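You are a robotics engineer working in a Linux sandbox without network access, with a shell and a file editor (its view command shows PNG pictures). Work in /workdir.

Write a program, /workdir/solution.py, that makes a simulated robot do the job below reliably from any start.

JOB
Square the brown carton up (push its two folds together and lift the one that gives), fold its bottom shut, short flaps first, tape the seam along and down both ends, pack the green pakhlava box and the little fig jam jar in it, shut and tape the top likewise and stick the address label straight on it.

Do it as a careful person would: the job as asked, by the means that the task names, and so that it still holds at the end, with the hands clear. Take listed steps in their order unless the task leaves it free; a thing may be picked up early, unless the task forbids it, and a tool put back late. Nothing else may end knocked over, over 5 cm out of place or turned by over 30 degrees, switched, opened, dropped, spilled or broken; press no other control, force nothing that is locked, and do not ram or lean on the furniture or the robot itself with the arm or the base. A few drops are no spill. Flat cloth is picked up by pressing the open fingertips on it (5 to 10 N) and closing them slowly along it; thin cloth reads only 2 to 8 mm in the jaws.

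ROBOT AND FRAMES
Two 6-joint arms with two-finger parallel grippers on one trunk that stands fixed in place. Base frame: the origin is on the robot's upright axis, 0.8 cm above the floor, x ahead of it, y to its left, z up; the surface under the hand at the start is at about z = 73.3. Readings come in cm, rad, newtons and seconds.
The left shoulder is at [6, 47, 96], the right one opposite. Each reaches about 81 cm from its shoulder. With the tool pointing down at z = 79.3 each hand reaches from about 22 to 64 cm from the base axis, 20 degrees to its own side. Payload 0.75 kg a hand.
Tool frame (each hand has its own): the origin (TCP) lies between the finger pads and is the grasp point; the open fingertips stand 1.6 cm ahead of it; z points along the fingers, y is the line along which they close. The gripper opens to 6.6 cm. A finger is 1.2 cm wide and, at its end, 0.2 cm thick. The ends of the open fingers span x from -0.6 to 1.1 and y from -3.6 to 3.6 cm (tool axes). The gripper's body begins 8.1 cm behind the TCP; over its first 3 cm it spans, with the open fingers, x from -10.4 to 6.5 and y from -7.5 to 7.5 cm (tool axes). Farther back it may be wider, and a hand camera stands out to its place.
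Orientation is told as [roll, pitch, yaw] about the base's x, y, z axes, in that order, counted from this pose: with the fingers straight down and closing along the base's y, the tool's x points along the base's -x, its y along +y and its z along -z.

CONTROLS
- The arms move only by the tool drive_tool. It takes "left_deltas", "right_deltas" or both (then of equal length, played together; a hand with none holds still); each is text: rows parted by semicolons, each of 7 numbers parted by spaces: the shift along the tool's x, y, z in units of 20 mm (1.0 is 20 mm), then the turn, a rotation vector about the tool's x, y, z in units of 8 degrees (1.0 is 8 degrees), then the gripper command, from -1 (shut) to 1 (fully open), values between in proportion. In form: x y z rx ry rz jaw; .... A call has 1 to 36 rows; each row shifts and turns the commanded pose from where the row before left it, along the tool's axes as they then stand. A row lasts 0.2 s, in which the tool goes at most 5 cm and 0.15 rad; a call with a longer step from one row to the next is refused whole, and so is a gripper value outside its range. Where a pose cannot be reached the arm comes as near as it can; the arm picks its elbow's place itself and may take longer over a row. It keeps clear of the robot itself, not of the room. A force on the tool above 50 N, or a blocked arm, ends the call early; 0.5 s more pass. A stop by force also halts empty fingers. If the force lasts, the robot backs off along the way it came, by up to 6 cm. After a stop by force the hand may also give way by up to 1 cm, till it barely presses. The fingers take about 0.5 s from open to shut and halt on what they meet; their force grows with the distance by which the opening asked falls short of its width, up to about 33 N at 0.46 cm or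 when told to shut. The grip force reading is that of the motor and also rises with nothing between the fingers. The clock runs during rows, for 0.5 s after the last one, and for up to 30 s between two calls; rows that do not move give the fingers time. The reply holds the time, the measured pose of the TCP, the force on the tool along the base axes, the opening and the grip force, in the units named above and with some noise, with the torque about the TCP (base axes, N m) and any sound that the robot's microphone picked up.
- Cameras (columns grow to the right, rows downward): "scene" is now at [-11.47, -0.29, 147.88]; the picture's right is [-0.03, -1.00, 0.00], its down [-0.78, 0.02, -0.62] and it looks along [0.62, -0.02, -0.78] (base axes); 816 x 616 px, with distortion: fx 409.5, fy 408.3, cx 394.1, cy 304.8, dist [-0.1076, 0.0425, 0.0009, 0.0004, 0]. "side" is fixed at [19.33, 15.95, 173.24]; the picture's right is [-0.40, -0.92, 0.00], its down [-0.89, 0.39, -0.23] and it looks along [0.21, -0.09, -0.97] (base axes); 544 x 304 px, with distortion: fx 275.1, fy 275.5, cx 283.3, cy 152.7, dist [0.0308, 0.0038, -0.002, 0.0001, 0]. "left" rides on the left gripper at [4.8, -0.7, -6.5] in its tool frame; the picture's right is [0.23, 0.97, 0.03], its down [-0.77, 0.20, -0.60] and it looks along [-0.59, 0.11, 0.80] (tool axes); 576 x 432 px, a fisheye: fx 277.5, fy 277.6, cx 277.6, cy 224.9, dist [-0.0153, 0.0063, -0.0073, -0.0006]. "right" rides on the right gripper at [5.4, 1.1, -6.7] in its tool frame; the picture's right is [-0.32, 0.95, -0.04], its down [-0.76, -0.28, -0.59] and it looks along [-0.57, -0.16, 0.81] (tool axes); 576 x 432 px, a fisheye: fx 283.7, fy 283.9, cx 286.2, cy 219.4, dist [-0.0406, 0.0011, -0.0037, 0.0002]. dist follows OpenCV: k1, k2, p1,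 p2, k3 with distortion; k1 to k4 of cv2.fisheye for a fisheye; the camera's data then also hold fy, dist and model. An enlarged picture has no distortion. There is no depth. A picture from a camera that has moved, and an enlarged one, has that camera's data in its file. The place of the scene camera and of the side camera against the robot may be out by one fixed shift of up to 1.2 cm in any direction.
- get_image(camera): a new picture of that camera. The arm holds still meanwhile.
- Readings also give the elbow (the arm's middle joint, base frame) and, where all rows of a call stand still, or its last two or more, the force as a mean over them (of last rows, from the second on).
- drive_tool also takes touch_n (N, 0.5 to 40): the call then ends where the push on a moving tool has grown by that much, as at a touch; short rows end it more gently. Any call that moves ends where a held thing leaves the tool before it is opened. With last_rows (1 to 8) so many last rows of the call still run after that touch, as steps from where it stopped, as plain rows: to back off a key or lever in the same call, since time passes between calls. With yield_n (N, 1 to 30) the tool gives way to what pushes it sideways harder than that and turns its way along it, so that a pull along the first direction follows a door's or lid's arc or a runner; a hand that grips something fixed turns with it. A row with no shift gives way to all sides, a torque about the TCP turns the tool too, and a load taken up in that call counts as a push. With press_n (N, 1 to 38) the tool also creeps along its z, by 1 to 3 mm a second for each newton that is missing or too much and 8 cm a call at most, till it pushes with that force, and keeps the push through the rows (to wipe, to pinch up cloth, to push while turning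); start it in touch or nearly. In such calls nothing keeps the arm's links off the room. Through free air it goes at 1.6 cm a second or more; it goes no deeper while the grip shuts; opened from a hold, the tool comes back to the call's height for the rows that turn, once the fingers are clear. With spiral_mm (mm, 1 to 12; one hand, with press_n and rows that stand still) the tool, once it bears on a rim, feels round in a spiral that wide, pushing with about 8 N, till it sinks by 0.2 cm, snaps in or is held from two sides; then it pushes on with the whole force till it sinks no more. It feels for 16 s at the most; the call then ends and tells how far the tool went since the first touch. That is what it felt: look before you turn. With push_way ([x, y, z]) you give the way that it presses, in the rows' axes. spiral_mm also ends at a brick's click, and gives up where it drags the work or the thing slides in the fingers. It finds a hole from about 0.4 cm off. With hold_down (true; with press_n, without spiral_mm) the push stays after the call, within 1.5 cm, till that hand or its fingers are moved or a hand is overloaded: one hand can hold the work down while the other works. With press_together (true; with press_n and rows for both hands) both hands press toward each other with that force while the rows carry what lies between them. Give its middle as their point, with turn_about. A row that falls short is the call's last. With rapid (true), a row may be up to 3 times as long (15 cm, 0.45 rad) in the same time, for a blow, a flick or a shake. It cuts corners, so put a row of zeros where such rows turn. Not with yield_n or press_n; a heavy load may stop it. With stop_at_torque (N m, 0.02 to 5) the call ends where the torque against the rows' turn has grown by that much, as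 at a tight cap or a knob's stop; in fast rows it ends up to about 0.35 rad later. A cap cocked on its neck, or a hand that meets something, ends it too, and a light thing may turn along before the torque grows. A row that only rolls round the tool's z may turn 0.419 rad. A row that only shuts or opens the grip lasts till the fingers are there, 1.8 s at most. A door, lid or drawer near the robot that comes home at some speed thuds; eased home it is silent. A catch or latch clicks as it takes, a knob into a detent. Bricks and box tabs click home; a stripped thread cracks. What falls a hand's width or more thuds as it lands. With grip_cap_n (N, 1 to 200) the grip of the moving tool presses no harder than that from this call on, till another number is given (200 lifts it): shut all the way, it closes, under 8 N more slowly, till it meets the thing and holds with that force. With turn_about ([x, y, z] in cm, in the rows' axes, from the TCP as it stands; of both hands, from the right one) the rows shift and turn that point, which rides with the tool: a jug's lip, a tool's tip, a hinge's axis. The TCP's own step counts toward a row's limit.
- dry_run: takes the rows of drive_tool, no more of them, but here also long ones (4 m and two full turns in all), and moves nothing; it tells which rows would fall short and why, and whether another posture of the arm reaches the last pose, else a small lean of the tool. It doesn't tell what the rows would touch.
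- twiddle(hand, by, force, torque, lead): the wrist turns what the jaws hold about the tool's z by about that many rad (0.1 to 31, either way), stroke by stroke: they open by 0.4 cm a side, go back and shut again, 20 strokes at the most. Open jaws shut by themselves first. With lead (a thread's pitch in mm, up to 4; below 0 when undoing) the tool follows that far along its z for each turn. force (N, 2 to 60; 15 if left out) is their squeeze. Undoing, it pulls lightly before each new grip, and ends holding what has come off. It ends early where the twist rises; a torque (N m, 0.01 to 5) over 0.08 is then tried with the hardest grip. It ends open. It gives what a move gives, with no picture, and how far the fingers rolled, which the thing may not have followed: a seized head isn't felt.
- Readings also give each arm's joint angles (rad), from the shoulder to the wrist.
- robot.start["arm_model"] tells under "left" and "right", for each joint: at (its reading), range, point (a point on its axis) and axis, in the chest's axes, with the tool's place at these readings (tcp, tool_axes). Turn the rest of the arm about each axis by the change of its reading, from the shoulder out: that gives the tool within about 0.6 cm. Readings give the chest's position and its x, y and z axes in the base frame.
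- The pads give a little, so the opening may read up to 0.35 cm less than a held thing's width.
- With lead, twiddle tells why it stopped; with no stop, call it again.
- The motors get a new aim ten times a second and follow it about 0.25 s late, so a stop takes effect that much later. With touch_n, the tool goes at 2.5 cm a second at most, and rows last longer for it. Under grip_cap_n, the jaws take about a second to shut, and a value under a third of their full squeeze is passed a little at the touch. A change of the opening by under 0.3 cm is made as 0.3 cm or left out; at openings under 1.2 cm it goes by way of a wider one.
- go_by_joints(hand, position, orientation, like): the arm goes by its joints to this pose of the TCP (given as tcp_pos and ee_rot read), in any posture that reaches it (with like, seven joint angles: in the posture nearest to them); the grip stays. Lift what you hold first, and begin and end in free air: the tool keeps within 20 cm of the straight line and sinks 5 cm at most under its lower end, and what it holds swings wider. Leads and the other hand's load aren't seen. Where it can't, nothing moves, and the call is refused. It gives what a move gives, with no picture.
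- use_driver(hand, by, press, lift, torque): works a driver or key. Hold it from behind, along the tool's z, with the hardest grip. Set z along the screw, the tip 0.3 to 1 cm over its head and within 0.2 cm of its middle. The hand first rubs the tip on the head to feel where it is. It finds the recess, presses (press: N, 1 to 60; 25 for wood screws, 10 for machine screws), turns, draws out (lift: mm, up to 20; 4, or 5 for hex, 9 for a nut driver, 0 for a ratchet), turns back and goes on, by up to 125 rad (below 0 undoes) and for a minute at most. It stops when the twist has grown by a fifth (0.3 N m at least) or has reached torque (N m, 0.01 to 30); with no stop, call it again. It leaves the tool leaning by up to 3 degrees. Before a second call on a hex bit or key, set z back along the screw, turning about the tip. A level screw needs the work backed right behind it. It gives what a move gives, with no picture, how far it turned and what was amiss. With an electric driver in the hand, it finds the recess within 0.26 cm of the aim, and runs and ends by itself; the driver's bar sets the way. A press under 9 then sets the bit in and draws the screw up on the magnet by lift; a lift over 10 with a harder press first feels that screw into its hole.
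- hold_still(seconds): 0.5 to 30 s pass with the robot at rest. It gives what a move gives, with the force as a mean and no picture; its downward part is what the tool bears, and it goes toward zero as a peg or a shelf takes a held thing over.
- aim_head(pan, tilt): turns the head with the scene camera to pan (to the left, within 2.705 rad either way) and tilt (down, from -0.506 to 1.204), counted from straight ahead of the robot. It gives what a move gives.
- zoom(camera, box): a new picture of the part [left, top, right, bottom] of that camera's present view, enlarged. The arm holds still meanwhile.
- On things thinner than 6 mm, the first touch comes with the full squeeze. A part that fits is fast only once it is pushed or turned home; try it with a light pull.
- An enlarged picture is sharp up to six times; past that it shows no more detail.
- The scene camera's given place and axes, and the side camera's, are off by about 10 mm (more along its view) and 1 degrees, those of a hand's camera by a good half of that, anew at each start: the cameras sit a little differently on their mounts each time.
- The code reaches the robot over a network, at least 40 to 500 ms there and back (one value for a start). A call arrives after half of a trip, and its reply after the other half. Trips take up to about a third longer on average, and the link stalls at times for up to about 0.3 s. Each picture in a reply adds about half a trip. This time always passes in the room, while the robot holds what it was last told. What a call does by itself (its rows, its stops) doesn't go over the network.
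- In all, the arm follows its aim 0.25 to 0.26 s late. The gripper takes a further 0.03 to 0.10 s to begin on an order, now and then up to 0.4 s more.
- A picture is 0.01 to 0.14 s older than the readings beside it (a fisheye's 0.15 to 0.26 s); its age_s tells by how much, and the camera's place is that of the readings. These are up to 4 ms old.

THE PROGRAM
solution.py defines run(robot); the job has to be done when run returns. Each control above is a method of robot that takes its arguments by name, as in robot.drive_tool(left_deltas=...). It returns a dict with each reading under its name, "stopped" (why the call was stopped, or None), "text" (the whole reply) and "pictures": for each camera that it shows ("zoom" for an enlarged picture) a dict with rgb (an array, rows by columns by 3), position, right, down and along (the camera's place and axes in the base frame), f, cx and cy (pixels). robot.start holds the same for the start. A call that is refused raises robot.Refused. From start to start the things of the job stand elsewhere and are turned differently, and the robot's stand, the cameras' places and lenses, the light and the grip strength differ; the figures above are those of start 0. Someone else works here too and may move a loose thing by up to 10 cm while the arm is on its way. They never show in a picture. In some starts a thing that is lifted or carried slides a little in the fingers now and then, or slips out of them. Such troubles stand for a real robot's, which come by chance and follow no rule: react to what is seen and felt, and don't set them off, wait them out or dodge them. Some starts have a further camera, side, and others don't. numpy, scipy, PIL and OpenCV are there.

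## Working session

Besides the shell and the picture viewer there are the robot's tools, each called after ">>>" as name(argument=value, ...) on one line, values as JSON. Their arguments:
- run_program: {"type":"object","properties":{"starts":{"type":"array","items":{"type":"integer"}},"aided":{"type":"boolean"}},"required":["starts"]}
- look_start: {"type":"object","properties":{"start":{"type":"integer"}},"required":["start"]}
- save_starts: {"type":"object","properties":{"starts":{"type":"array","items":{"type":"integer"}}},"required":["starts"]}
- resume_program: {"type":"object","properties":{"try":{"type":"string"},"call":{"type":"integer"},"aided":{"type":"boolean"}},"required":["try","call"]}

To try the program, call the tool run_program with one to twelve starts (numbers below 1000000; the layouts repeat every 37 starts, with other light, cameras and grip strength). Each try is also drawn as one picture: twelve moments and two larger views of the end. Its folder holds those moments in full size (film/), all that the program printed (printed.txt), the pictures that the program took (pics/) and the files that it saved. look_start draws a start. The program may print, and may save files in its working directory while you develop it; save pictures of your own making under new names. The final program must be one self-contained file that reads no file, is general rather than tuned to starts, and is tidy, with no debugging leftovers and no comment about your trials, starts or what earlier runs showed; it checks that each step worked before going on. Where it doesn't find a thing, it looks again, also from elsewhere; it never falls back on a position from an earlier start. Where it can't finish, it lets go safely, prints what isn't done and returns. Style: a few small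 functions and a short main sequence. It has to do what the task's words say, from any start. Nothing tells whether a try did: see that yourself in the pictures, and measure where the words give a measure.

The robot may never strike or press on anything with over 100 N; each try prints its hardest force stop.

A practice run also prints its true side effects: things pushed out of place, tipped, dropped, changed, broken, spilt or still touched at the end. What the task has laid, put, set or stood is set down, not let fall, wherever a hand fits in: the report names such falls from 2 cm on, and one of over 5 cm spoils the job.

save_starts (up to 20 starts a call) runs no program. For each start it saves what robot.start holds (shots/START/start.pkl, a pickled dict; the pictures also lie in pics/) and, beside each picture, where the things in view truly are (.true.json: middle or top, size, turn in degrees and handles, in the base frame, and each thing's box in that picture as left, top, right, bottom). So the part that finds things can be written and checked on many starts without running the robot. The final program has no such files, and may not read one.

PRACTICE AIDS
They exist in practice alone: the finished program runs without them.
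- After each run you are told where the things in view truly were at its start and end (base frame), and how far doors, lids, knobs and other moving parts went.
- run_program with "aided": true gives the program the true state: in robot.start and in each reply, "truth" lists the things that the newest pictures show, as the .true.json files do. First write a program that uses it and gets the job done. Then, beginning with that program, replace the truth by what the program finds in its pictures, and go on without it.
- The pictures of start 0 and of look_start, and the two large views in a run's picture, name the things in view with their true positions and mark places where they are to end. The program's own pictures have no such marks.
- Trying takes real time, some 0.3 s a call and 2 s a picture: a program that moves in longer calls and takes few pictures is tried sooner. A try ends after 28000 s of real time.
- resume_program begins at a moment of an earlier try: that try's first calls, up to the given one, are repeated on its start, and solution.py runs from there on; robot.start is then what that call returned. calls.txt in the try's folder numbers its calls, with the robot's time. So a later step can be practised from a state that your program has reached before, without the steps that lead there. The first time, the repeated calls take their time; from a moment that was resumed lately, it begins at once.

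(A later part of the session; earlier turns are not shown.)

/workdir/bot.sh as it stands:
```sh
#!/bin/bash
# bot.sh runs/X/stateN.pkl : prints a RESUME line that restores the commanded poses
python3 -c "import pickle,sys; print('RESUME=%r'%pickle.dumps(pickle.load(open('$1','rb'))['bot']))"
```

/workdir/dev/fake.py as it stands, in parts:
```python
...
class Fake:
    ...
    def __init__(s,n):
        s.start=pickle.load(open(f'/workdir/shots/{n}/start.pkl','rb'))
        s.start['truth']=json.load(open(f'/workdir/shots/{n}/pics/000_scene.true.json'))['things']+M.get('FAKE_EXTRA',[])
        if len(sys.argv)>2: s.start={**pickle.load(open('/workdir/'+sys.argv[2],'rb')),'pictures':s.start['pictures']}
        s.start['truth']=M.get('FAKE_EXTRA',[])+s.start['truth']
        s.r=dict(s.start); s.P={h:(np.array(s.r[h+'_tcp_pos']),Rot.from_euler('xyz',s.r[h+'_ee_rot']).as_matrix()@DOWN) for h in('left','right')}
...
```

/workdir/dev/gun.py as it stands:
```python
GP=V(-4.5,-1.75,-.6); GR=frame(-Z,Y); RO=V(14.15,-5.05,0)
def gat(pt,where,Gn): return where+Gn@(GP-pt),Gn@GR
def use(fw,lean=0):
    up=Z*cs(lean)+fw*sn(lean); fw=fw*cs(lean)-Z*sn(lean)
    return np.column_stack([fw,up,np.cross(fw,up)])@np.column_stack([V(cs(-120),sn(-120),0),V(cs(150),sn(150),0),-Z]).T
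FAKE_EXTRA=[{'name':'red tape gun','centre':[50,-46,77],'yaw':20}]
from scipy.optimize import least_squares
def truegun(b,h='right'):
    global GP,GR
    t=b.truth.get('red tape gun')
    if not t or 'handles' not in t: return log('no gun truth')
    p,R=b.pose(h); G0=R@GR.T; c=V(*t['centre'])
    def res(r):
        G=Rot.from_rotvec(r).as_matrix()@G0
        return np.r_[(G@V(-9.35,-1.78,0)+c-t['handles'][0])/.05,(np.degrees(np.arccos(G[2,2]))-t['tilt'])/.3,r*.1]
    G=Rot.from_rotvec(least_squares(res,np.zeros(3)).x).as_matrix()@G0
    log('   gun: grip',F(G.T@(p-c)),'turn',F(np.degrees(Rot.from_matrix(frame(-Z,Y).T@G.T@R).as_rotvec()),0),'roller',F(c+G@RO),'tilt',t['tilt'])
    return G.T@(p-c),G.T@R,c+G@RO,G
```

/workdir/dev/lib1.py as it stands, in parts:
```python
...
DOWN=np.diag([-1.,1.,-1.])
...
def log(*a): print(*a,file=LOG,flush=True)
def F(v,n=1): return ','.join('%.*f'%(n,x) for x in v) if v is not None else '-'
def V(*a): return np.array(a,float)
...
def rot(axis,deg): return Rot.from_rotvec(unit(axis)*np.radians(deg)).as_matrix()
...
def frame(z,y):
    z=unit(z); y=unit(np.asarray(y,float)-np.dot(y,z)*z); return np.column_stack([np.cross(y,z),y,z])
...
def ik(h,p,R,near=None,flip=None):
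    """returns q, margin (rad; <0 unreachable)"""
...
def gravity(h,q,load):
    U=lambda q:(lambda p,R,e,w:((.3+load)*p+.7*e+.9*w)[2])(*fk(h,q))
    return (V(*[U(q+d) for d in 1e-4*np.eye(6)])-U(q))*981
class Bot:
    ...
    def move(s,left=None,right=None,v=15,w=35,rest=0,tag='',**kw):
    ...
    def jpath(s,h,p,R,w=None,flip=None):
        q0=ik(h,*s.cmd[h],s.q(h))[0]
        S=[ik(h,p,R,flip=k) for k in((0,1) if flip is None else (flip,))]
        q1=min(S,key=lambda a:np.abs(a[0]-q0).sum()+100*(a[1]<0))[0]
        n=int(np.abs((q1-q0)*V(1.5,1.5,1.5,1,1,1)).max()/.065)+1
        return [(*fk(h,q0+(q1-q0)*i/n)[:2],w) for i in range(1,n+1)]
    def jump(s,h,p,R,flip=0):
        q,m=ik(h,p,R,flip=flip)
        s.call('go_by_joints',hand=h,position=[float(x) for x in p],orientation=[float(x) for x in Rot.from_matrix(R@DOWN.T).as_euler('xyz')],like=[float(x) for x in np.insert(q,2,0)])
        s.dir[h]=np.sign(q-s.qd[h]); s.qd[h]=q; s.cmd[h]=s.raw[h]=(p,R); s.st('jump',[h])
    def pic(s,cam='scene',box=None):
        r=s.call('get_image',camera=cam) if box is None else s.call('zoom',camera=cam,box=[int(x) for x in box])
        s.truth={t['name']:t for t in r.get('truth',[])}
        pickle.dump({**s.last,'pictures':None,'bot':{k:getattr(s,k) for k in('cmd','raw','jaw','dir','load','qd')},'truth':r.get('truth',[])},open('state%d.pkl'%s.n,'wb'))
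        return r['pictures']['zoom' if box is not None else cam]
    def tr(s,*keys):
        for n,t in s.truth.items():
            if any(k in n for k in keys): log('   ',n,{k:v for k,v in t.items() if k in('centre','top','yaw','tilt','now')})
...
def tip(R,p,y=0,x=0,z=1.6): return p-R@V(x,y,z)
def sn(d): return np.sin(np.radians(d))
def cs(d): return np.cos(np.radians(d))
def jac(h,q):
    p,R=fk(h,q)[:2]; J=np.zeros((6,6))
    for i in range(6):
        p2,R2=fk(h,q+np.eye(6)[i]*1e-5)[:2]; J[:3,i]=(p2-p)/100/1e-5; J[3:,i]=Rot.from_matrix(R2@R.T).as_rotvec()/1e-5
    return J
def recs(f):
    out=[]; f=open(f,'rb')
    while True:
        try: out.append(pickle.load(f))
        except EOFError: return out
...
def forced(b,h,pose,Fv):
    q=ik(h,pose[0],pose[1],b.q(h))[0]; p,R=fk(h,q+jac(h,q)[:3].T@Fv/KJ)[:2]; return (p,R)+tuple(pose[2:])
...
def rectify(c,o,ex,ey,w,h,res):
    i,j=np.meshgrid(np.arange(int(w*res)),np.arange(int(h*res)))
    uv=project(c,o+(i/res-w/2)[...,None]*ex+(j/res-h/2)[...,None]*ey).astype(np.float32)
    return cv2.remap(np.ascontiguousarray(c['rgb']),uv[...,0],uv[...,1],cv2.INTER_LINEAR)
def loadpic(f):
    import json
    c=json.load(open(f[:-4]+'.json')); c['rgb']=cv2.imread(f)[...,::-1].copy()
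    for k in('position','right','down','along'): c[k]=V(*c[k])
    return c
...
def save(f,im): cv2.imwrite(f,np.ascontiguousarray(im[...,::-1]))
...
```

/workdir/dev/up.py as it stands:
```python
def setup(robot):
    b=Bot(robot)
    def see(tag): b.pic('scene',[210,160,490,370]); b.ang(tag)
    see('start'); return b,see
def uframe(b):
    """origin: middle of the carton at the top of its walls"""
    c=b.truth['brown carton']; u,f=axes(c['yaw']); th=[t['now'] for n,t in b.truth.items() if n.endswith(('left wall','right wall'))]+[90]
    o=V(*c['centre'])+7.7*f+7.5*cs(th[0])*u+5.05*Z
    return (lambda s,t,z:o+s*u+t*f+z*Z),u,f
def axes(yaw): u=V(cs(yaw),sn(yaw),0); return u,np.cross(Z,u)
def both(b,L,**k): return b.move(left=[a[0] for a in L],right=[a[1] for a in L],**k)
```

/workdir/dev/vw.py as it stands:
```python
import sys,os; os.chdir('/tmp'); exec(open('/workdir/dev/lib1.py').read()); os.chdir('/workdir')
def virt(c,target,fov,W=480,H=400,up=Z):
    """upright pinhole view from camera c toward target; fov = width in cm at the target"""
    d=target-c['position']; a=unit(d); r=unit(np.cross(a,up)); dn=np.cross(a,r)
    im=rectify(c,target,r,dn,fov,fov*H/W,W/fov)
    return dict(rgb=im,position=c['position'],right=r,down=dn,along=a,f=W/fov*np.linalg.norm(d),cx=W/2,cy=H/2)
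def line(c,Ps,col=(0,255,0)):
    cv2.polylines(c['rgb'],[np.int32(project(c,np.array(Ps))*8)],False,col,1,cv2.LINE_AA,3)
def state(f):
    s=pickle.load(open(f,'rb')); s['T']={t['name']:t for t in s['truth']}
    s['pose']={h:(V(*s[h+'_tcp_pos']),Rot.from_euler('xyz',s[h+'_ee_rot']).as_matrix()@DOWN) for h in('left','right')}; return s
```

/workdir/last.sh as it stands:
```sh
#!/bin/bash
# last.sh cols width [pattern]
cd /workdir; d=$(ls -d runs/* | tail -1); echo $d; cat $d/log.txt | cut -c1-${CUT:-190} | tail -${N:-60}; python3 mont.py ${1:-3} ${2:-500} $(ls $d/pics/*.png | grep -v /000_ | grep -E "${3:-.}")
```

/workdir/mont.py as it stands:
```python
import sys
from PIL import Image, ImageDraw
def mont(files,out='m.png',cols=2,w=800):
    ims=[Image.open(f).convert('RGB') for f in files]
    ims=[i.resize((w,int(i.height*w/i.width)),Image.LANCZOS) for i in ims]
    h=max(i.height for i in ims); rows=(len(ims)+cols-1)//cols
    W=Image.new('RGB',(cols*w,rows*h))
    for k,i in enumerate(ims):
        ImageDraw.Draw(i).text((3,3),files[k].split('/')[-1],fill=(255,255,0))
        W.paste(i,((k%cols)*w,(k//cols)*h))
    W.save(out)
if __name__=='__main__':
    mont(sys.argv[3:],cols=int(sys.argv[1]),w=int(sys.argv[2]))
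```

View /workdir/m.png

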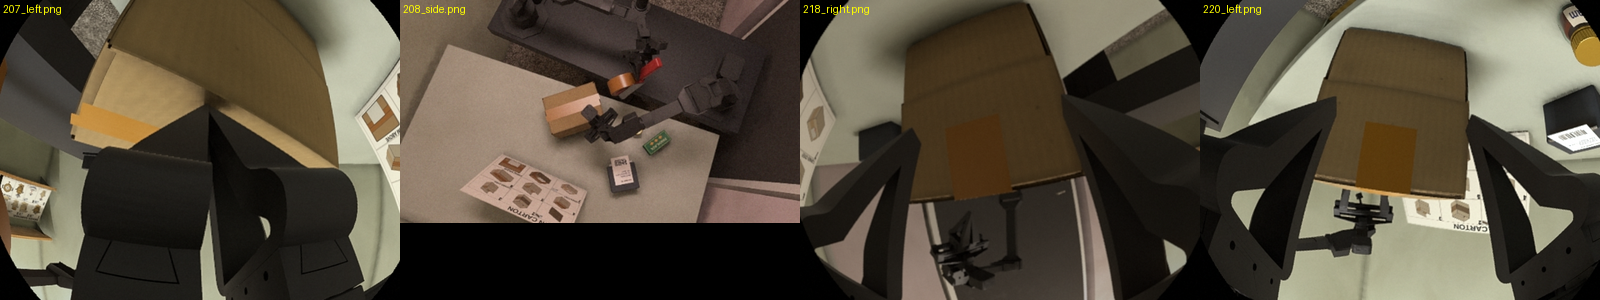

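```bash
cd /workdir
tail -2 runs/039_start3/calls.txt; ls runs/039_start3/*.pkl
cat > dev/e22.py <<'E'
FAKE_EXTRA=[]
def run(robot):
    b=Bot(robot); u,f=axes(-56); o=V(51.8,21.5,81.7)
    def see(tag,box=[150,230,290,335]): b.pic('scene',box); b.tr('label')
    d=u*cs(30)+f*sn(30); R=frame(d*cs(22)-Z*sn(22),-Z); p=tip(R,o-2.2*u-4.4*f)
    b.move(left=(b.cmd['left'][0]+10*Z,),right=(b.cmd['right'][0]+12*Z,))
    b.jump('left',p-5*d+8*Z,R,flip=FL); b.move(left=(p-5*d,R,3)); b.pic('left')
    b.move(left=(p,R,3),v=5); see('at'); b.pic('left')
    b.move(left=(p,R,0),rest=3); see('shut')
    b.move(left=(p-3*f+.5*Z,),v=3); see('pull')
    b.move(left=(p-11*f+3*Z,),v=5); see('off',[130,250,270,355]); b.pic('left')
FL=1
E
cat dev/lib1.py dev/up.py dev/gun.py dev/e22.py > solution.py; ./bot.sh runs/039_start3/state17.pkl >> solution.py; python3 dev/fake.py 3 runs/039_start3/state17.pkl
python3 - <<'E'
exec(open('dev/vw.py').read()); exec(open('dev/up.py').read())
u,f=axes(-56); o=V(51.8,21.5,81.7)
for sg in(1,-1):
  d=u*cs(30)+f*sn(30); R=frame(d*cs(22)-Z*sn(22),sg*Z); p=tip(R,o-2.2*u-4.4*f)
  print([ik('left',p,R,flip=k) for k in(0,1)])
E
```

```text
174 276.0 s drive_tool
175 276.0 s get_image
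runs/039_start3/rec.pkl
runs/039_start3/state1.pkl
runs/039_start3/state12.pkl
runs/039_start3/state15.pkl
runs/039_start3/state17.pkl
runs/039_start3/state4.pkl
runs/039_start3/state5.pkl
runs/039_start3/state6.pkl
UNREACHABLE  right 0 [ 50.69 -21.91 101.85] [ 0.29  0.83  0.56  0.69  2.   -1.82] -0.007993970883650548
FAKE FAILED SystemError('reach') [(196, 'run'), (74, 'move')]
[(array([ 0.65,  0.54,  2.32, -2.91,  0.92,  1.5 ]), np.float64(0.04595026745783137)), (array([ 0.65,  0.54,  2.32,  0.23, -0.92, -1.64]), np.float64(0.5883231529325006))]
[(array([ 0.65,  0.54,  2.32, -2.91,  0.92, -1.64]), np.float64(0.04595026745783137)), (array([ 0.65,  0.54,  2.32,  0.23, -0.92,  1.5 ]), np.float64(0.5883231529325006))]
```

```bash
cd /workdir && sed -i "s/,right=(b.cmd\['right'\]\[0\]+12\*Z,))/)/" dev/e22.py; cat dev/lib1.py dev/up.py dev/gun.py dev/e22.py > solution.py; ./bot.sh runs/039_start3/state17.pkl >> solution.py; python3 dev/fake.py 3 runs/039_start3/state17.pkl
```

```text
fake ok
```

>>> resume_program(try="039_start3", call=174, aided=true)

```text
start 3: the program ran to its end; ended at 289 s after 14 calls; force stops 0; side effects: pc label is still touched; picture: runs/040_start3/film.png
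truly, at the start (base frame, cm): brown carton middle [39.1, -11.7, 74.3], turned -72.0 degrees; green pakhlava box middle [34.1, 31.5, 75.9], turned -30.0 degrees; brown carton inside top [34.8, -13.1, 82.0], turned -72.0 degrees; little fig jam jar middle [32.5, 20.8, 76.7], turned -97.0 degrees; address label middle [51.8, 21.5, 81.7], turned -56.0 degrees; brown carton left bottom flap middle [29.9, -10.9, 75.0], turned to 0.0 degrees (shut 90.0, open 0.0); brown carton left wall middle [38.0, -8.4, 75.0], turned to 2.0 degrees (shut 90.0, open 0.0); brown carton front bottom flap middle [30.6, -14.4, 74.3], turned to 0.0 degrees (shut 90.0, open 0.0); brown carton left top flap middle [46.1, -5.8, 75.0], turned to 0.0 degrees (shut 90.0, open 0.0); brown carton front top flap middle [47.5, -9.0, 74.3], turned to 0.0 degrees (shut 90.0, open 0.0); brown carton back bottom flap middle [35.2, -28.7, 75.2], turned to 0.0 degrees (shut 90.0, open 0.0); brown carton back wall middle [43.6, -26.0, 75.2], turned to 178.0 degrees (shut 90.0, open 0.0); label feeder middle [54.0, 22.9, 77.9], turned -56.0 degrees; brown carton back top flap middle [52.1, -23.3, 75.2], turned to 0.0 degrees (shut 90.0, open 0.0)
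truly, at the end (base frame, cm): brown carton middle [33.6, -12.6, 86.8], turned -41.0 degrees; green pakhlava box middle [34.1, 31.5, 75.9], turned -30.0 degrees; brown carton inside top [38.6, -6.7, 91.3], turned -41.0 degrees; little fig jam jar middle [31.6, 19.7, 76.7], turned -91.0 degrees; address label middle [41.7, 15.6, 81.6], turned -61.0 degrees; brown carton right wall middle [47.3, -14.2, 86.8], turned to 87.6 degrees (shut 90.0, open 0.0); brown carton right bottom flap middle [44.5, -11.6, 91.5], turned to 89.9 degrees (shut 90.0, open 0.0); brown carton right top flap middle [47.3, -14.3, 78.3], turned to -0.0 degrees (shut 90.0, open 0.0); brown carton left wall middle [30.4, 0.4, 86.8], turned to 87.6 degrees (shut 90.0, open 0.0); brown carton left top flap middle [30.4, 0.4, 78.3], turned to 0.0 degrees (shut 90.0, open 0.0); brown carton back wall middle [44.1, -1.3, 86.8], turned to 92.4 degrees (shut 90.0, open 0.0); brown carton front bottom flap middle [36.1, -9.7, 91.9], turned to 90.3 degrees (shut 90.0, open 0.0); brown carton left bottom flap middle [33.2, -2.2, 91.5], turned to 89.9 degrees (shut 90.0, open 0.0); brown carton back top flap middle [44.1, -1.4, 77.9], turned to 0.9 degrees (shut 90.0, open 0.0); brown carton back bottom flap middle [41.6, -4.2, 91.9], turned to 90.2 degrees (shut 90.0, open 0.0); label feeder middle [54.0, 22.9, 77.9], turned -56.0 degrees
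truly, parts that move: brown carton left bottom flap turns from 90 (shut) to 0 (open) degrees: 0 at the start, 0 to 90 on the way, 89.9 at the end; brown carton left wall turns from 90 (shut) to 0 (open) degrees: 2 at the start, 2 to 87.6 on the way, 87.6 at the end; brown carton front bottom flap turns from 90 (shut) to 0 (open) degrees: 0 at the start, 0 to 90.3 on the way, 90.3 at the end; brown carton left top flap turns from 90 (shut) to 0 (open) degrees: 0 at the start, 0 to 0 on the way, 0 at the end; brown carton front top flap turns from 90 (shut) to 0 (open) degrees: 0 at the start, 0 to 2.5 on the way, 1.5 at the end; brown carton back bottom flap turns from 90 (shut) to 0 (open) degrees: 0 at the start, 0 to 90.3 on the way, 90.2 at the end; brown carton back wall turns from 90 (shut) to 0 (open) degrees: 178 at the start, 92.4 to 178 on the way, 92.4 at the end; brown carton back top flap turns from 90 (shut) to 0 (open) degrees: 0 at the start, -0.3 to 1.7 on the way, 0.9 at the end
```

```bash
cd /workdir && N=60 CUT=120 ./last.sh 4 400
```

```text
runs/040_start3
1  l p 23.4,7.2,99.6 e 0.0,-0.2,-0.2 F 1,-0,-6 w 6.59
2 jump l p 41.0,23.6,90.1 e -0.0,-0.2,-0.2 F 1,-0,3 w 6.59
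3  l p 41.0,23.9,82.4 e -0.1,0.2,0.1 F -4,2,5 w 2.96
5  l p 45.5,21.6,82.3 e -0.1,0.1,-0.0 F -5,3,4 w 2.96
    address label {'centre': [51.8, 21.5, 81.7], 'yaw': -56.0, 'tilt': 0}
    label feeder {'centre': [54.0, 22.9, 77.9], 'yaw': -56.0, 'tilt': 0}
8  l p 45.7,21.4,82.8 e 0.1,-0.1,0.5 F -12,6,11 w 0.0
    address label {'centre': [51.9, 21.5, 82.4], 'yaw': -54.0, 'tilt': 0}
    label feeder {'centre': [54.0, 22.9, 77.9], 'yaw': -56.0, 'tilt': 0}
10  l p 43.2,19.8,82.8 e 0.1,-0.0,0.0 F 4,-3,-8 w 0.0
    address label {'centre': [49.5, 19.9, 82.2], 'yaw': -54.0, 'tilt': 9}
    label feeder {'centre': [54.0, 22.9, 77.9], 'yaw': -56.0, 'tilt': 0}
12  l p 36.5,15.3,85.2 e 0.0,-0.0,-0.1 F 4,-4,-8 w 0.0
    address label {'centre': [41.8, 15.6, 81.7], 'yaw': -61.0, 'tilt': 38}
    label feeder {'centre': [54.0, 22.9, 77.9], 'yaw': -56.0, 'tilt': 0}
```

View /workdir/m.png

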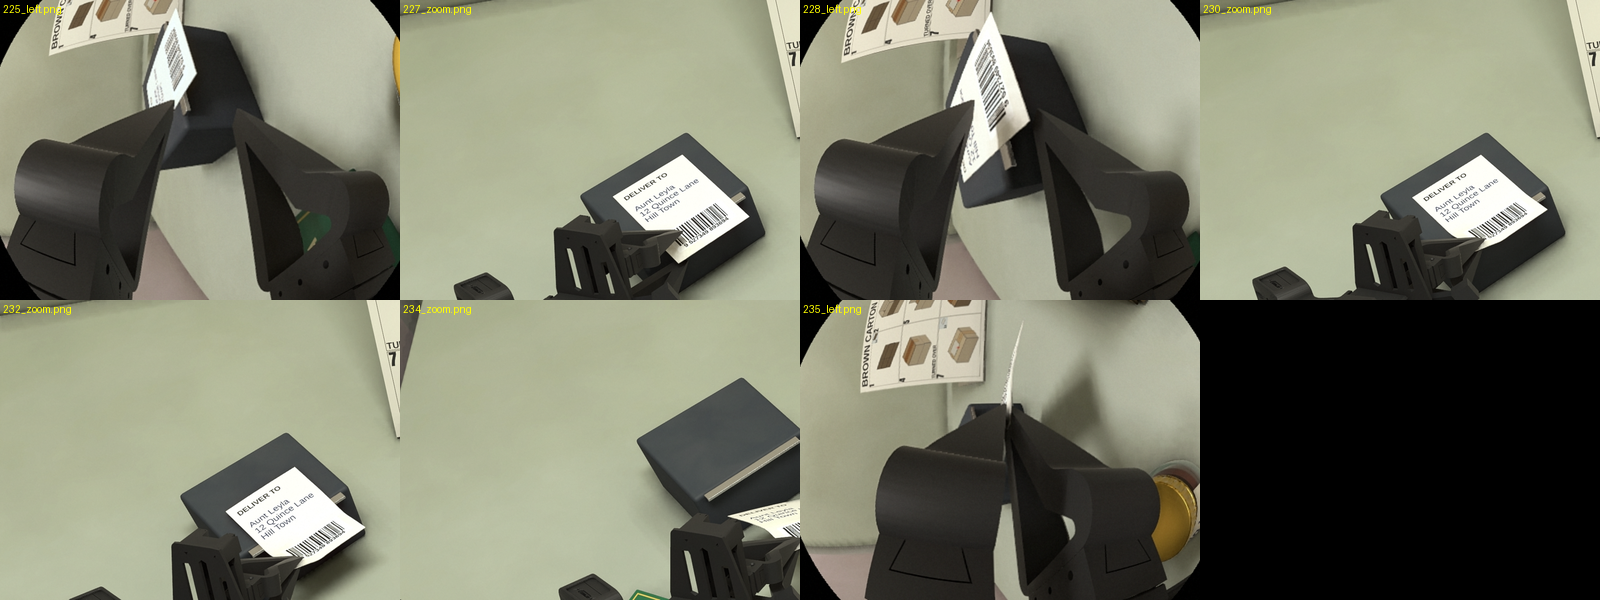

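```bash
cd /workdir
cat > dev/e23.py <<'E'
FAKE_EXTRA=[{'name':'brown carton','centre':[33.6,-12.6,86.8],'yaw':-41}]
def run(robot):
    b,see0=setup(robot); P,u,f=uframe(b)
    def see(tag): b.pic('scene',[290,215,450,335]); log(tag); b.tr('address')
    d=rot(Z,-60)@u; R=frame(d*cs(22)-Z*sn(22),-Z); L=lambda z,w=0,back=0:(tip(R,P(-4.4,5.5,z))-back*d,R,w)
    RR=frame(-u*cs(55)-Z*sn(55),-f); Q=lambda s,t,z,n=0:forced(b,'right',(tip(RR,P(s,t,z),x=.5),RR,3),-n*Z)
    b.move(left=(b.cmd['left'][0]+20*Z,)); b.jump('right',*Q(20,0,6)[:2])
    b.move(left=b.jpath('left',*L(10)),right=Q(10,3,8)); see('above')
    b.move(left=L(4),v=4); see('z4')
    b.move(left=L(.7),v=3); see('z.7')
    b.move(right=[Q(2,3.3,4),Q(2,3.3,.3,4)],v=6); see('pressed')
    b.move(left=L(1.2,1.3),rest=3); see('open')
    b.move(left=L(1.2,1.3,6),v=3); see('back')
    b.move(right=[Q(-5,3.3,.3,4),Q(-5,3.3,3),Q(10,3,8)],v=5); see('wiped')
E
cat dev/lib1.py dev/up.py dev/gun.py dev/e23.py > solution.py; ./bot.sh runs/040_start3/state13.pkl >> solution.py; python3 dev/fake.py 3 runs/040_start3/state13.pkl; tail -3 runs/040_start3/calls.txt
```

```text
UNREACHABLE  right 0 [ 50.77 -19.06  99.15] [ 0.37  0.97  0.34  0.61  2.06 -1.83] -0.09237037850519911
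FAKE FAILED SystemError('reach') [(198, 'run'), (74, 'move')]
186 288.5 s drive_tool
187 288.5 s zoom
188 288.6 s get_image
```

```bash
cd /workdir && sed -i 's/RR=frame(-u\*cs(55)-Z\*sn(55),-f)/RR=frame(Y*cs(65)-Z*sn(65),-X)/; s/Q(20,0,6)/Q(16,0,8)/' dev/e23.py; cat dev/lib1.py dev/up.py dev/gun.py dev/e23.py > solution.py; ./bot.sh runs/040_start3/state13.pkl >> solution.py; python3 dev/fake.py 3 runs/040_start3/state13.pkl
```

```text
fake ok
```

>>> resume_program(try="040_start3", call=186, aided=true)

```text
start 3: the program ran to its end; ended at 315 s after 17 calls; force stops 0; side effects: none; picture: runs/041_start3/film.png
truly, at the start (base frame, cm): brown carton middle [39.1, -11.7, 74.3], turned -72.0 degrees; green pakhlava box middle [34.1, 31.5, 75.9], turned -30.0 degrees; brown carton inside top [34.8, -13.1, 82.0], turned -72.0 degrees; little fig jam jar middle [32.5, 20.8, 76.7], turned -97.0 degrees; address label middle [51.8, 21.5, 81.7], turned -56.0 degrees; brown carton left bottom flap middle [29.9, -10.9, 75.0], turned to 0.0 degrees (shut 90.0, open 0.0); brown carton left wall middle [38.0, -8.4, 75.0], turned to 2.0 degrees (shut 90.0, open 0.0); brown carton front bottom flap middle [30.6, -14.4, 74.3], turned to 0.0 degrees (shut 90.0, open 0.0); brown carton left top flap middle [46.1, -5.8, 75.0], turned to 0.0 degrees (shut 90.0, open 0.0); brown carton front top flap middle [47.5, -9.0, 74.3], turned to 0.0 degrees (shut 90.0, open 0.0); brown carton back bottom flap middle [35.2, -28.7, 75.2], turned to 0.0 degrees (shut 90.0, open 0.0); brown carton back wall middle [43.6, -26.0, 75.2], turned to 178.0 degrees (shut 90.0, open 0.0); label feeder middle [54.0, 22.9, 77.9], turned -56.0 degrees; brown carton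 back top flap middle [52.1, -23.3, 75.2], turned to 0.0 degrees (shut 90.0, open 0.0)
truly, at the end (base frame, cm): brown carton middle [33.9, -12.4, 86.8], turned -40.0 degrees; green pakhlava box middle [34.1, 31.5, 75.9], turned -30.0 degrees; brown carton inside top [38.8, -6.6, 91.3], turned -40.0 degrees; little fig jam jar middle [31.6, 19.7, 76.7], turned -91.0 degrees; address label middle [41.0, -4.1, 92.2], turned -130.0 degrees; brown carton right bottom flap middle [44.8, -11.4, 91.5], turned to 89.9 degrees (shut 90.0, open 0.0); brown carton back wall middle [44.3, -1.1, 86.8], turned to 92.4 degrees (shut 90.0, open 0.0); brown carton back bottom flap middle [41.8, -4.0, 91.9], turned to 90.2 degrees (shut 90.0, open 0.0); brown carton left bottom flap middle [33.4, -2.1, 91.5], turned to 89.9 degrees (shut 90.0, open 0.0); brown carton left wall middle [30.6, 0.5, 86.8], turned to 87.6 degrees (shut 90.0, open 0.0); brown carton right wall middle [47.6, -14.0, 86.8], turned to 87.6 degrees (shut 90.0, open 0.0); brown carton front bottom flap middle [36.4, -9.5, 91.9], turned to 90.2 degrees (shut 90.0, open 0.0); brown carton back top flap middle [44.2, -1.2, 77.9], turned to 2.0 degrees (shut 90.0, open 0.0); brown carton left top flap middle [30.6, 0.5, 78.3], turned to 0.0 degrees (shut 90.0, open 0.0); brown carton right top flap middle [47.6, -14.0, 78.3], turned to -0.0 degrees (shut 90.0, open 0.0); label feeder middle [54.0, 22.9, 77.9], turned -56.0 degrees
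truly, parts that move: brown carton left bottom flap turns from 90 (shut) to 0 (open) degrees: 0 at the start, 0 to 89.9 on the way, 89.9 at the end; brown carton left wall turns from 90 (shut) to 0 (open) degrees: 2 at the start, 2 to 87.6 on the way, 87.6 at the end; brown carton front bottom flap turns from 90 (shut) to 0 (open) degrees: 0 at the start, 0 to 90.3 on the way, 90.2 at the end; brown carton left top flap turns from 90 (shut) to 0 (open) degrees: 0 at the start, 0 to 0 on the way, 0 at the end; brown carton front top flap turns from 90 (shut) to 0 (open) degrees: 0 at the start, -0.7 to 1.5 on the way, -0.7 at the end; brown carton back bottom flap turns from 90 (shut) to 0 (open) degrees: 0 at the start, 0 to 90.2 on the way, 90.2 at the end; brown carton back wall turns from 90 (shut) to 0 (open) degrees: 178 at the start, 92.4 to 178 on the way, 92.4 at the end; brown carton back top flap turns from 90 (shut) to 0 (open) degrees: 0 at the start, 0 to 3.4 on the way, 2 at the end
```

```bash
cd /workdir && N=60 CUT=120 ./last.sh 4 400
```

```text
runs/041_start3
  1 TRUTH start 33.6,-12.6,86.8 -41.0 90 bb=90 bf=90 bl=89 br=89 tb=0 wb=92 wl=87 wr=87
2  l p 36.4,15.3,105.3 e -0.0,-0.1,0.0 F 0,-0,-6 w 0.0
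3 jump r p 51.0,-17.8,99.6 e 0.1,-0.0,-1.9 F 13,7,2 w 6.59
4  l p 39.4,1.5,102.5 e -0.0,0.0,0.1 F -8,6,-0 w 0.0
4  r p 48.4,-11.2,101.4 e -0.0,0.3,-0.1 F -9,-6,-2 w 3.06
above
    address label {'centre': [40.6, -3.4, 99.1], 'yaw': -137.0, 'tilt': 38}
6  l p 39.4,1.5,96.6 e -0.0,0.0,0.1 F 1,-1,3 w 0.0
z4
    address label {'centre': [40.7, -4.1, 94.4], 'yaw': -134.0, 'tilt': 26}
8  l p 39.5,1.4,93.6 e 0.0,-0.1,0.4 F -1,2,6 w 0.0
z.7
    address label {'centre': [40.9, -4.5, 92.9], 'yaw': -130.0, 'tilt': 2}
10  r p 42.5,-5.9,93.9 e 0.1,0.3,0.8 F 4,1,13 w 3.0
pressed
    address label {'centre': [41.0, -4.3, 92.8], 'yaw': -130.0, 'tilt': 0}
12  l p 39.5,1.6,93.5 e 0.1,0.1,-0.1 F 5,-4,-6 w 1.29
open
    address label {'centre': [41.0, -4.1, 92.6], 'yaw': -130.0, 'tilt': 0}
14  l p 40.6,7.4,93.5 e 0.0,0.0,-0.1 F 9,-7,-5 w 1.29
back
    address label {'centre': [41.0, -4.1, 92.2], 'yaw': -130.0, 'tilt': 0}
16  r p 48.5,-11.5,101.7 e 0.1,-0.0,0.2 F -12,-7,-4 w 3.06
wiped
    address label {'centre': [41.0, -4.1, 92.2], 'yaw': -130.0, 'tilt': 0}
```

View /workdir/m.png

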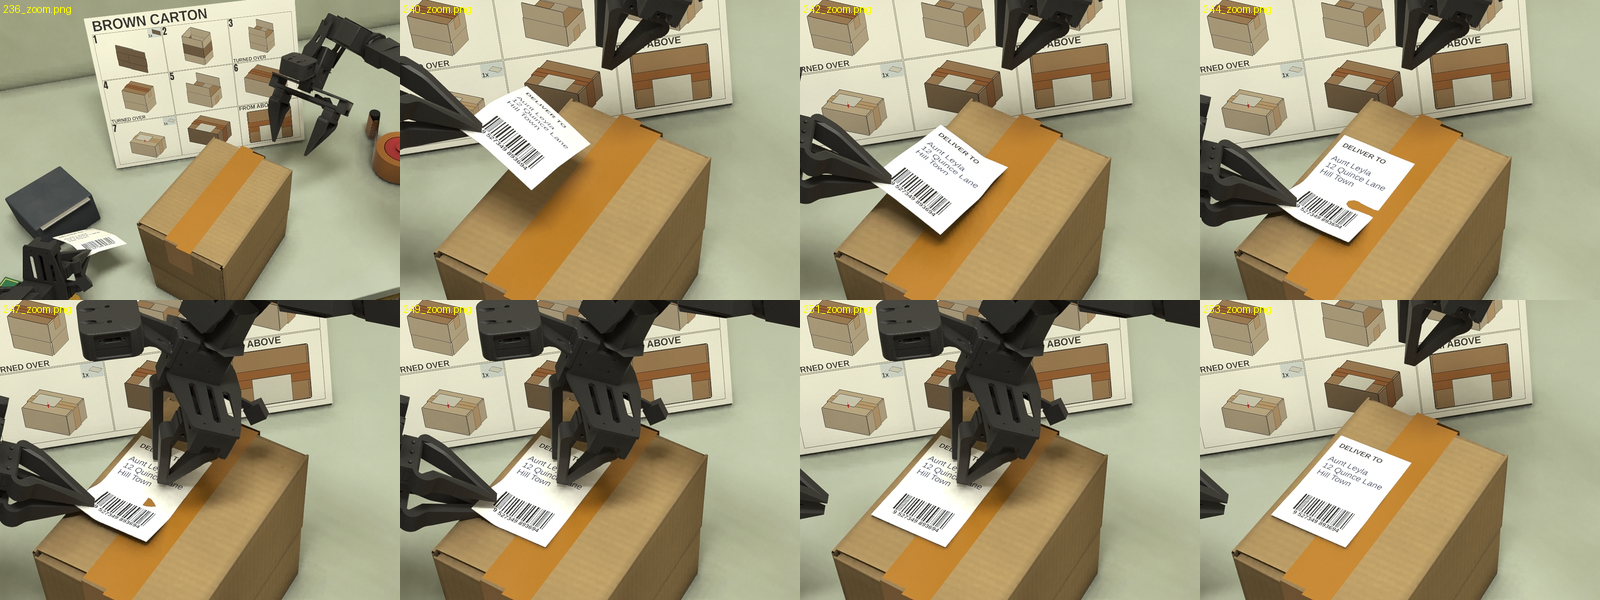

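```bash
cd /workdir
python3 - <<'E'
exec(open('dev/vw.py').read()); import json
ims=[]
for n in range(20):
    c=loadpic(f'shots/{n}/pics/000_scene.png'); T={t['name']:t for t in json.load(open(f'shots/{n}/pics/000_scene.true.json'))['things']}
    s=pickle.load(open(f'shots/{n}/start.pkl','rb'))
    print(n,T['brown carton']['size'],T['address label']['size'] if 'address label' in T else '',T['label feeder']['size'] if 'label feeder' in T else '',s['head pan, tilt'],F(c['position']),round(c['f']),c['rgb'].shape[:2]) if n<8 else 0
    im=rectify(c,V(48,-10,T['brown carton']['centre'][2]),-Y,-X,125,70,3.2); cv2.putText(im,str(n),(3,15),0,.6,(255,255,0),2); cv2.drawMarker(im,(int((62.5-1)*3.2),int(45*3.2)),(0,0,255),0,10); ims.append(im)
save('m.png',np.vstack([np.hstack(ims[i:i+4]) for i in range(0,20,4)]))
E
```

```text
0 [22.0, 10.1, 0.4] [7.6, 11.4, 0.0] [12.0, 11.8, 7.5] [-0.031, 0.901] -11.5,-0.3,147.9 410 (616, 816)
1 [22.0, 10.1, 0.4] [7.6, 11.4, 0.0] [12.0, 11.8, 7.5] [0.112, 0.829] -11.0,1.1,148.6 448 (616, 816)
2 [22.0, 10.1, 0.4] [7.6, 11.4, 0.0] [12.0, 11.8, 7.5] [0.459, 1.037] -13.4,3.6,146.7 354 (616, 816)
3 [22.0, 10.1, 0.4] [7.6, 11.4, 0.0] [12.0, 11.8, 7.5] [0.155, 1.073] -13.0,1.2,146.4 351 (616, 816)
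4 [22.0, 10.1, 0.4] [7.6, 11.4, 0.0] [12.0, 11.8, 7.5] [0.077, 1.052] -12.8,0.6,146.6 379 (616, 816)
5 [22.0, 10.1, 0.4] [7.6, 11.4, 0.0] [12.0, 11.8, 7.5] [-0.099, 1.143] -13.6,-0.7,145.9 392 (616, 816)
6 [22.0, 10.1, 0.4] [7.6, 11.4, 0.0] [12.0, 11.8, 7.5] [0.065, 0.908] -11.5,0.6,147.8 407 (616, 816)
7 [22.0, 10.1, 0.4] [7.6, 11.4, 0.0] [12.0, 11.8, 7.5] [0.175, 0.93] -11.8,1.6,147.6 353 (616, 816)
```

View /workdir/m.png

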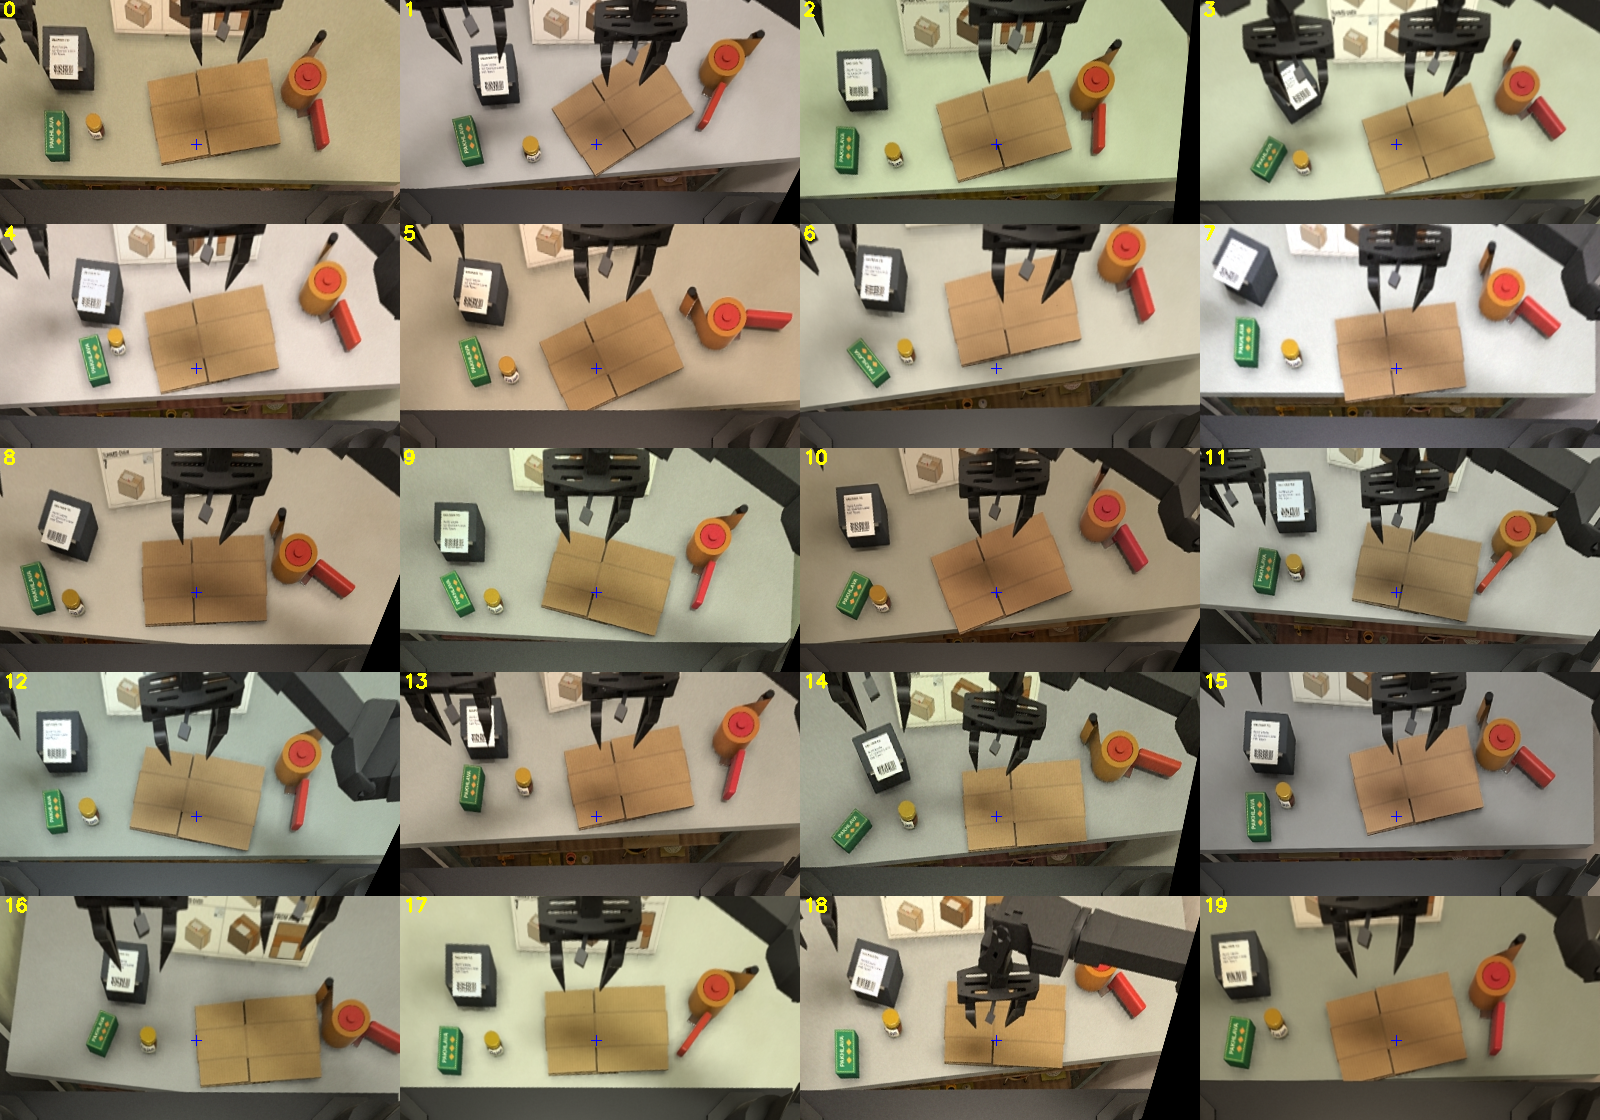

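```bash
cd /workdir
python3 - <<'E'
exec(open('dev/vw.py').read()); exec(open('dev/up.py').read()); import glob
D=[]
for f in sorted(glob.glob('runs/0[34]*/rec.pkl')):
    for n,tag,h,raw,r in recs(f):
        if tag=='jump' or '033' in f: continue
        q=np.delete(V(*r[h+'_joint angles']),2); p,R=V(*r[h+'_tcp_pos']),Rot.from_euler('xyz',r[h+'_ee_rot']).as_matrix()@DOWN
        qm=ik(h,p,R,q)[0]; qc=ik(h,*raw,q)[0]
        if abs(q[4])<.3: continue
        D.append((qc-qm,-jac(h,q).T@np.r_[r[h+'_ft_force'],r[h+'_wrist_torque']],gravity(h,q,0)))
e,t,g=map(np.array,zip(*D)); print(len(e))
for j in range(6):
    A=np.c_[t[:,j],g[:,j],np.ones(len(e))]; x=np.linalg.lstsq(A,e[:,j],rcond=None)[0]
    for _ in range(3):
        r=e[:,j]-A@x; k=abs(r)<2.5*r.std(); x=np.linalg.lstsq(A[k],e[k,j],rcond=1e-6)[0]
    print(j,'K %.0f sag %.1f c %.1f res %.1f'%(1/x[0],x[1]*1e3,x[2]*1e3,r[k].std()*1e3),'tau sd %.2f'%t[:,j].std())
u,f=axes(-41); c=V(38.6,-6.7,87)
for h,k in(('left',1),('right',-1)):
  for fl in(0,1):
    out=[]
    for psi in(-180,-90,0,90):
        y=rot(u,psi)@f*k; d=k*u*cs(22)-Z*sn(22); R=frame(d-y*(d@y),y); q,m=ik(h,tip(R,c-k*11.4*u),R,flip=fl); out.append(F(q[3:])+' m%.2f'%m)
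    print(h,fl,out)
E
```

```text
107
0 K 160 sag 0.0 c 2.1 res 8.0 tau sd 1.61
1 K 225 sag 1.3 c -8.1 res 10.3 tau sd 3.93
2 K 328 sag 0.6 c -3.0 res 5.7 tau sd 2.84
3 K 111 sag 16.3 c -1.2 res 5.8 tau sd 0.56
4 K 2515 sag 1.3 c -0.7 res 6.0 tau sd 1.63
5 K 13 sag 0.0 c -0.5 res 7.1 tau sd 0.15
left 0 ['-2.3,0.8,-0.4 m0.67', '-2.5,1.3,-1.8 m0.45', '-2.3,0.8,2.7 m0.27', '-2.5,1.3,1.4 m0.45']
left 1 ['0.9,-0.8,2.7 m0.27', '0.6,-1.3,1.4 m0.43', '0.9,-0.8,-0.4 m0.68', '0.6,-1.3,-1.8 m0.43']
right 0 ['1.1,2.0,1.2 m-0.09', '1.5,2.1,-0.2 m-0.39', '1.1,2.0,-2.0 m-0.09', '1.5,2.1,3.0 m-0.39']
right 1 ['-2.1,-2.0,-2.0 m-0.22', '-1.7,-2.1,3.0 m-0.39', '-2.1,-2.0,1.2 m-0.22', '-1.7,-2.1,-0.2 m-0.39']
```

```bash
cd /workdir && cat > dev/e24.py <<'E'
FAKE_EXTRA=[{'name':'brown carton','centre':[33.6,-12.6,86.8],'yaw':-41}]
def hold(b,c,yaw,psi,n,gap=0):
    u,f=axes(yaw); y=rot(u,psi)@f; d=u*cs(24)-Z*sn(24); RL=frame(d-y*(d@y),y)
    a=-u*cs(30)+f*sn(30); RR=frame(a*cs(30)-Z*sn(30),np.cross(Z,a))
    return forced(b,'left',(tip(RL,c-(11.6+gap)*u),RL,6),u*n),forced(b,'right',(tip(RR,c+(11.7+gap)*u),RR,0),-u*n)
def run(robot):
    b,see=setup(robot); P,u,f=uframe(b); c=P(0,0,-5.5); yaw=-41
    L,R=hold(b,c,yaw,-180,0,3)
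    b.move(left=(b.cmd['left'][0]+10*Z,))
    b.jump('left',L[0]+10*Z,L[1],flip=1); b.jump('right',R[0]+5*Z+2*u,R[1])
    both(b,[(L,R),hold(b,c,yaw,-180,0,.5),hold(b,c,yaw,-180,7)],v=5); see('held')
    c1=V(40,-9,74.2+5.9)
    both(b,[hold(b,c+6*Z,yaw,-180,7)]+[hold(b,(c+6*Z)*(1-t)+(c1+11*Z)*t,yaw*(1-t)-60*t,-180+180*t,7) for t in np.linspace(.05,1,20)],v=8,w=25); see('turned')
    both(b,[hold(b,c1-.4*Z,-60,0,7)],v=5)
    both(b,[hold(b,c1,-60,0,0,4),hold(b,c1+17*Z,-60,0,0,4)],v=8); see('released'); b.tr('carton')
E
cat dev/lib1.py dev/up.py dev/e24.py > solution.py; ./bot.sh runs/039_start3/state17.pkl >> solution.py; python3 dev/fake.py 3 runs/039_start3/state17.pkl
```

```text
fake ok
```

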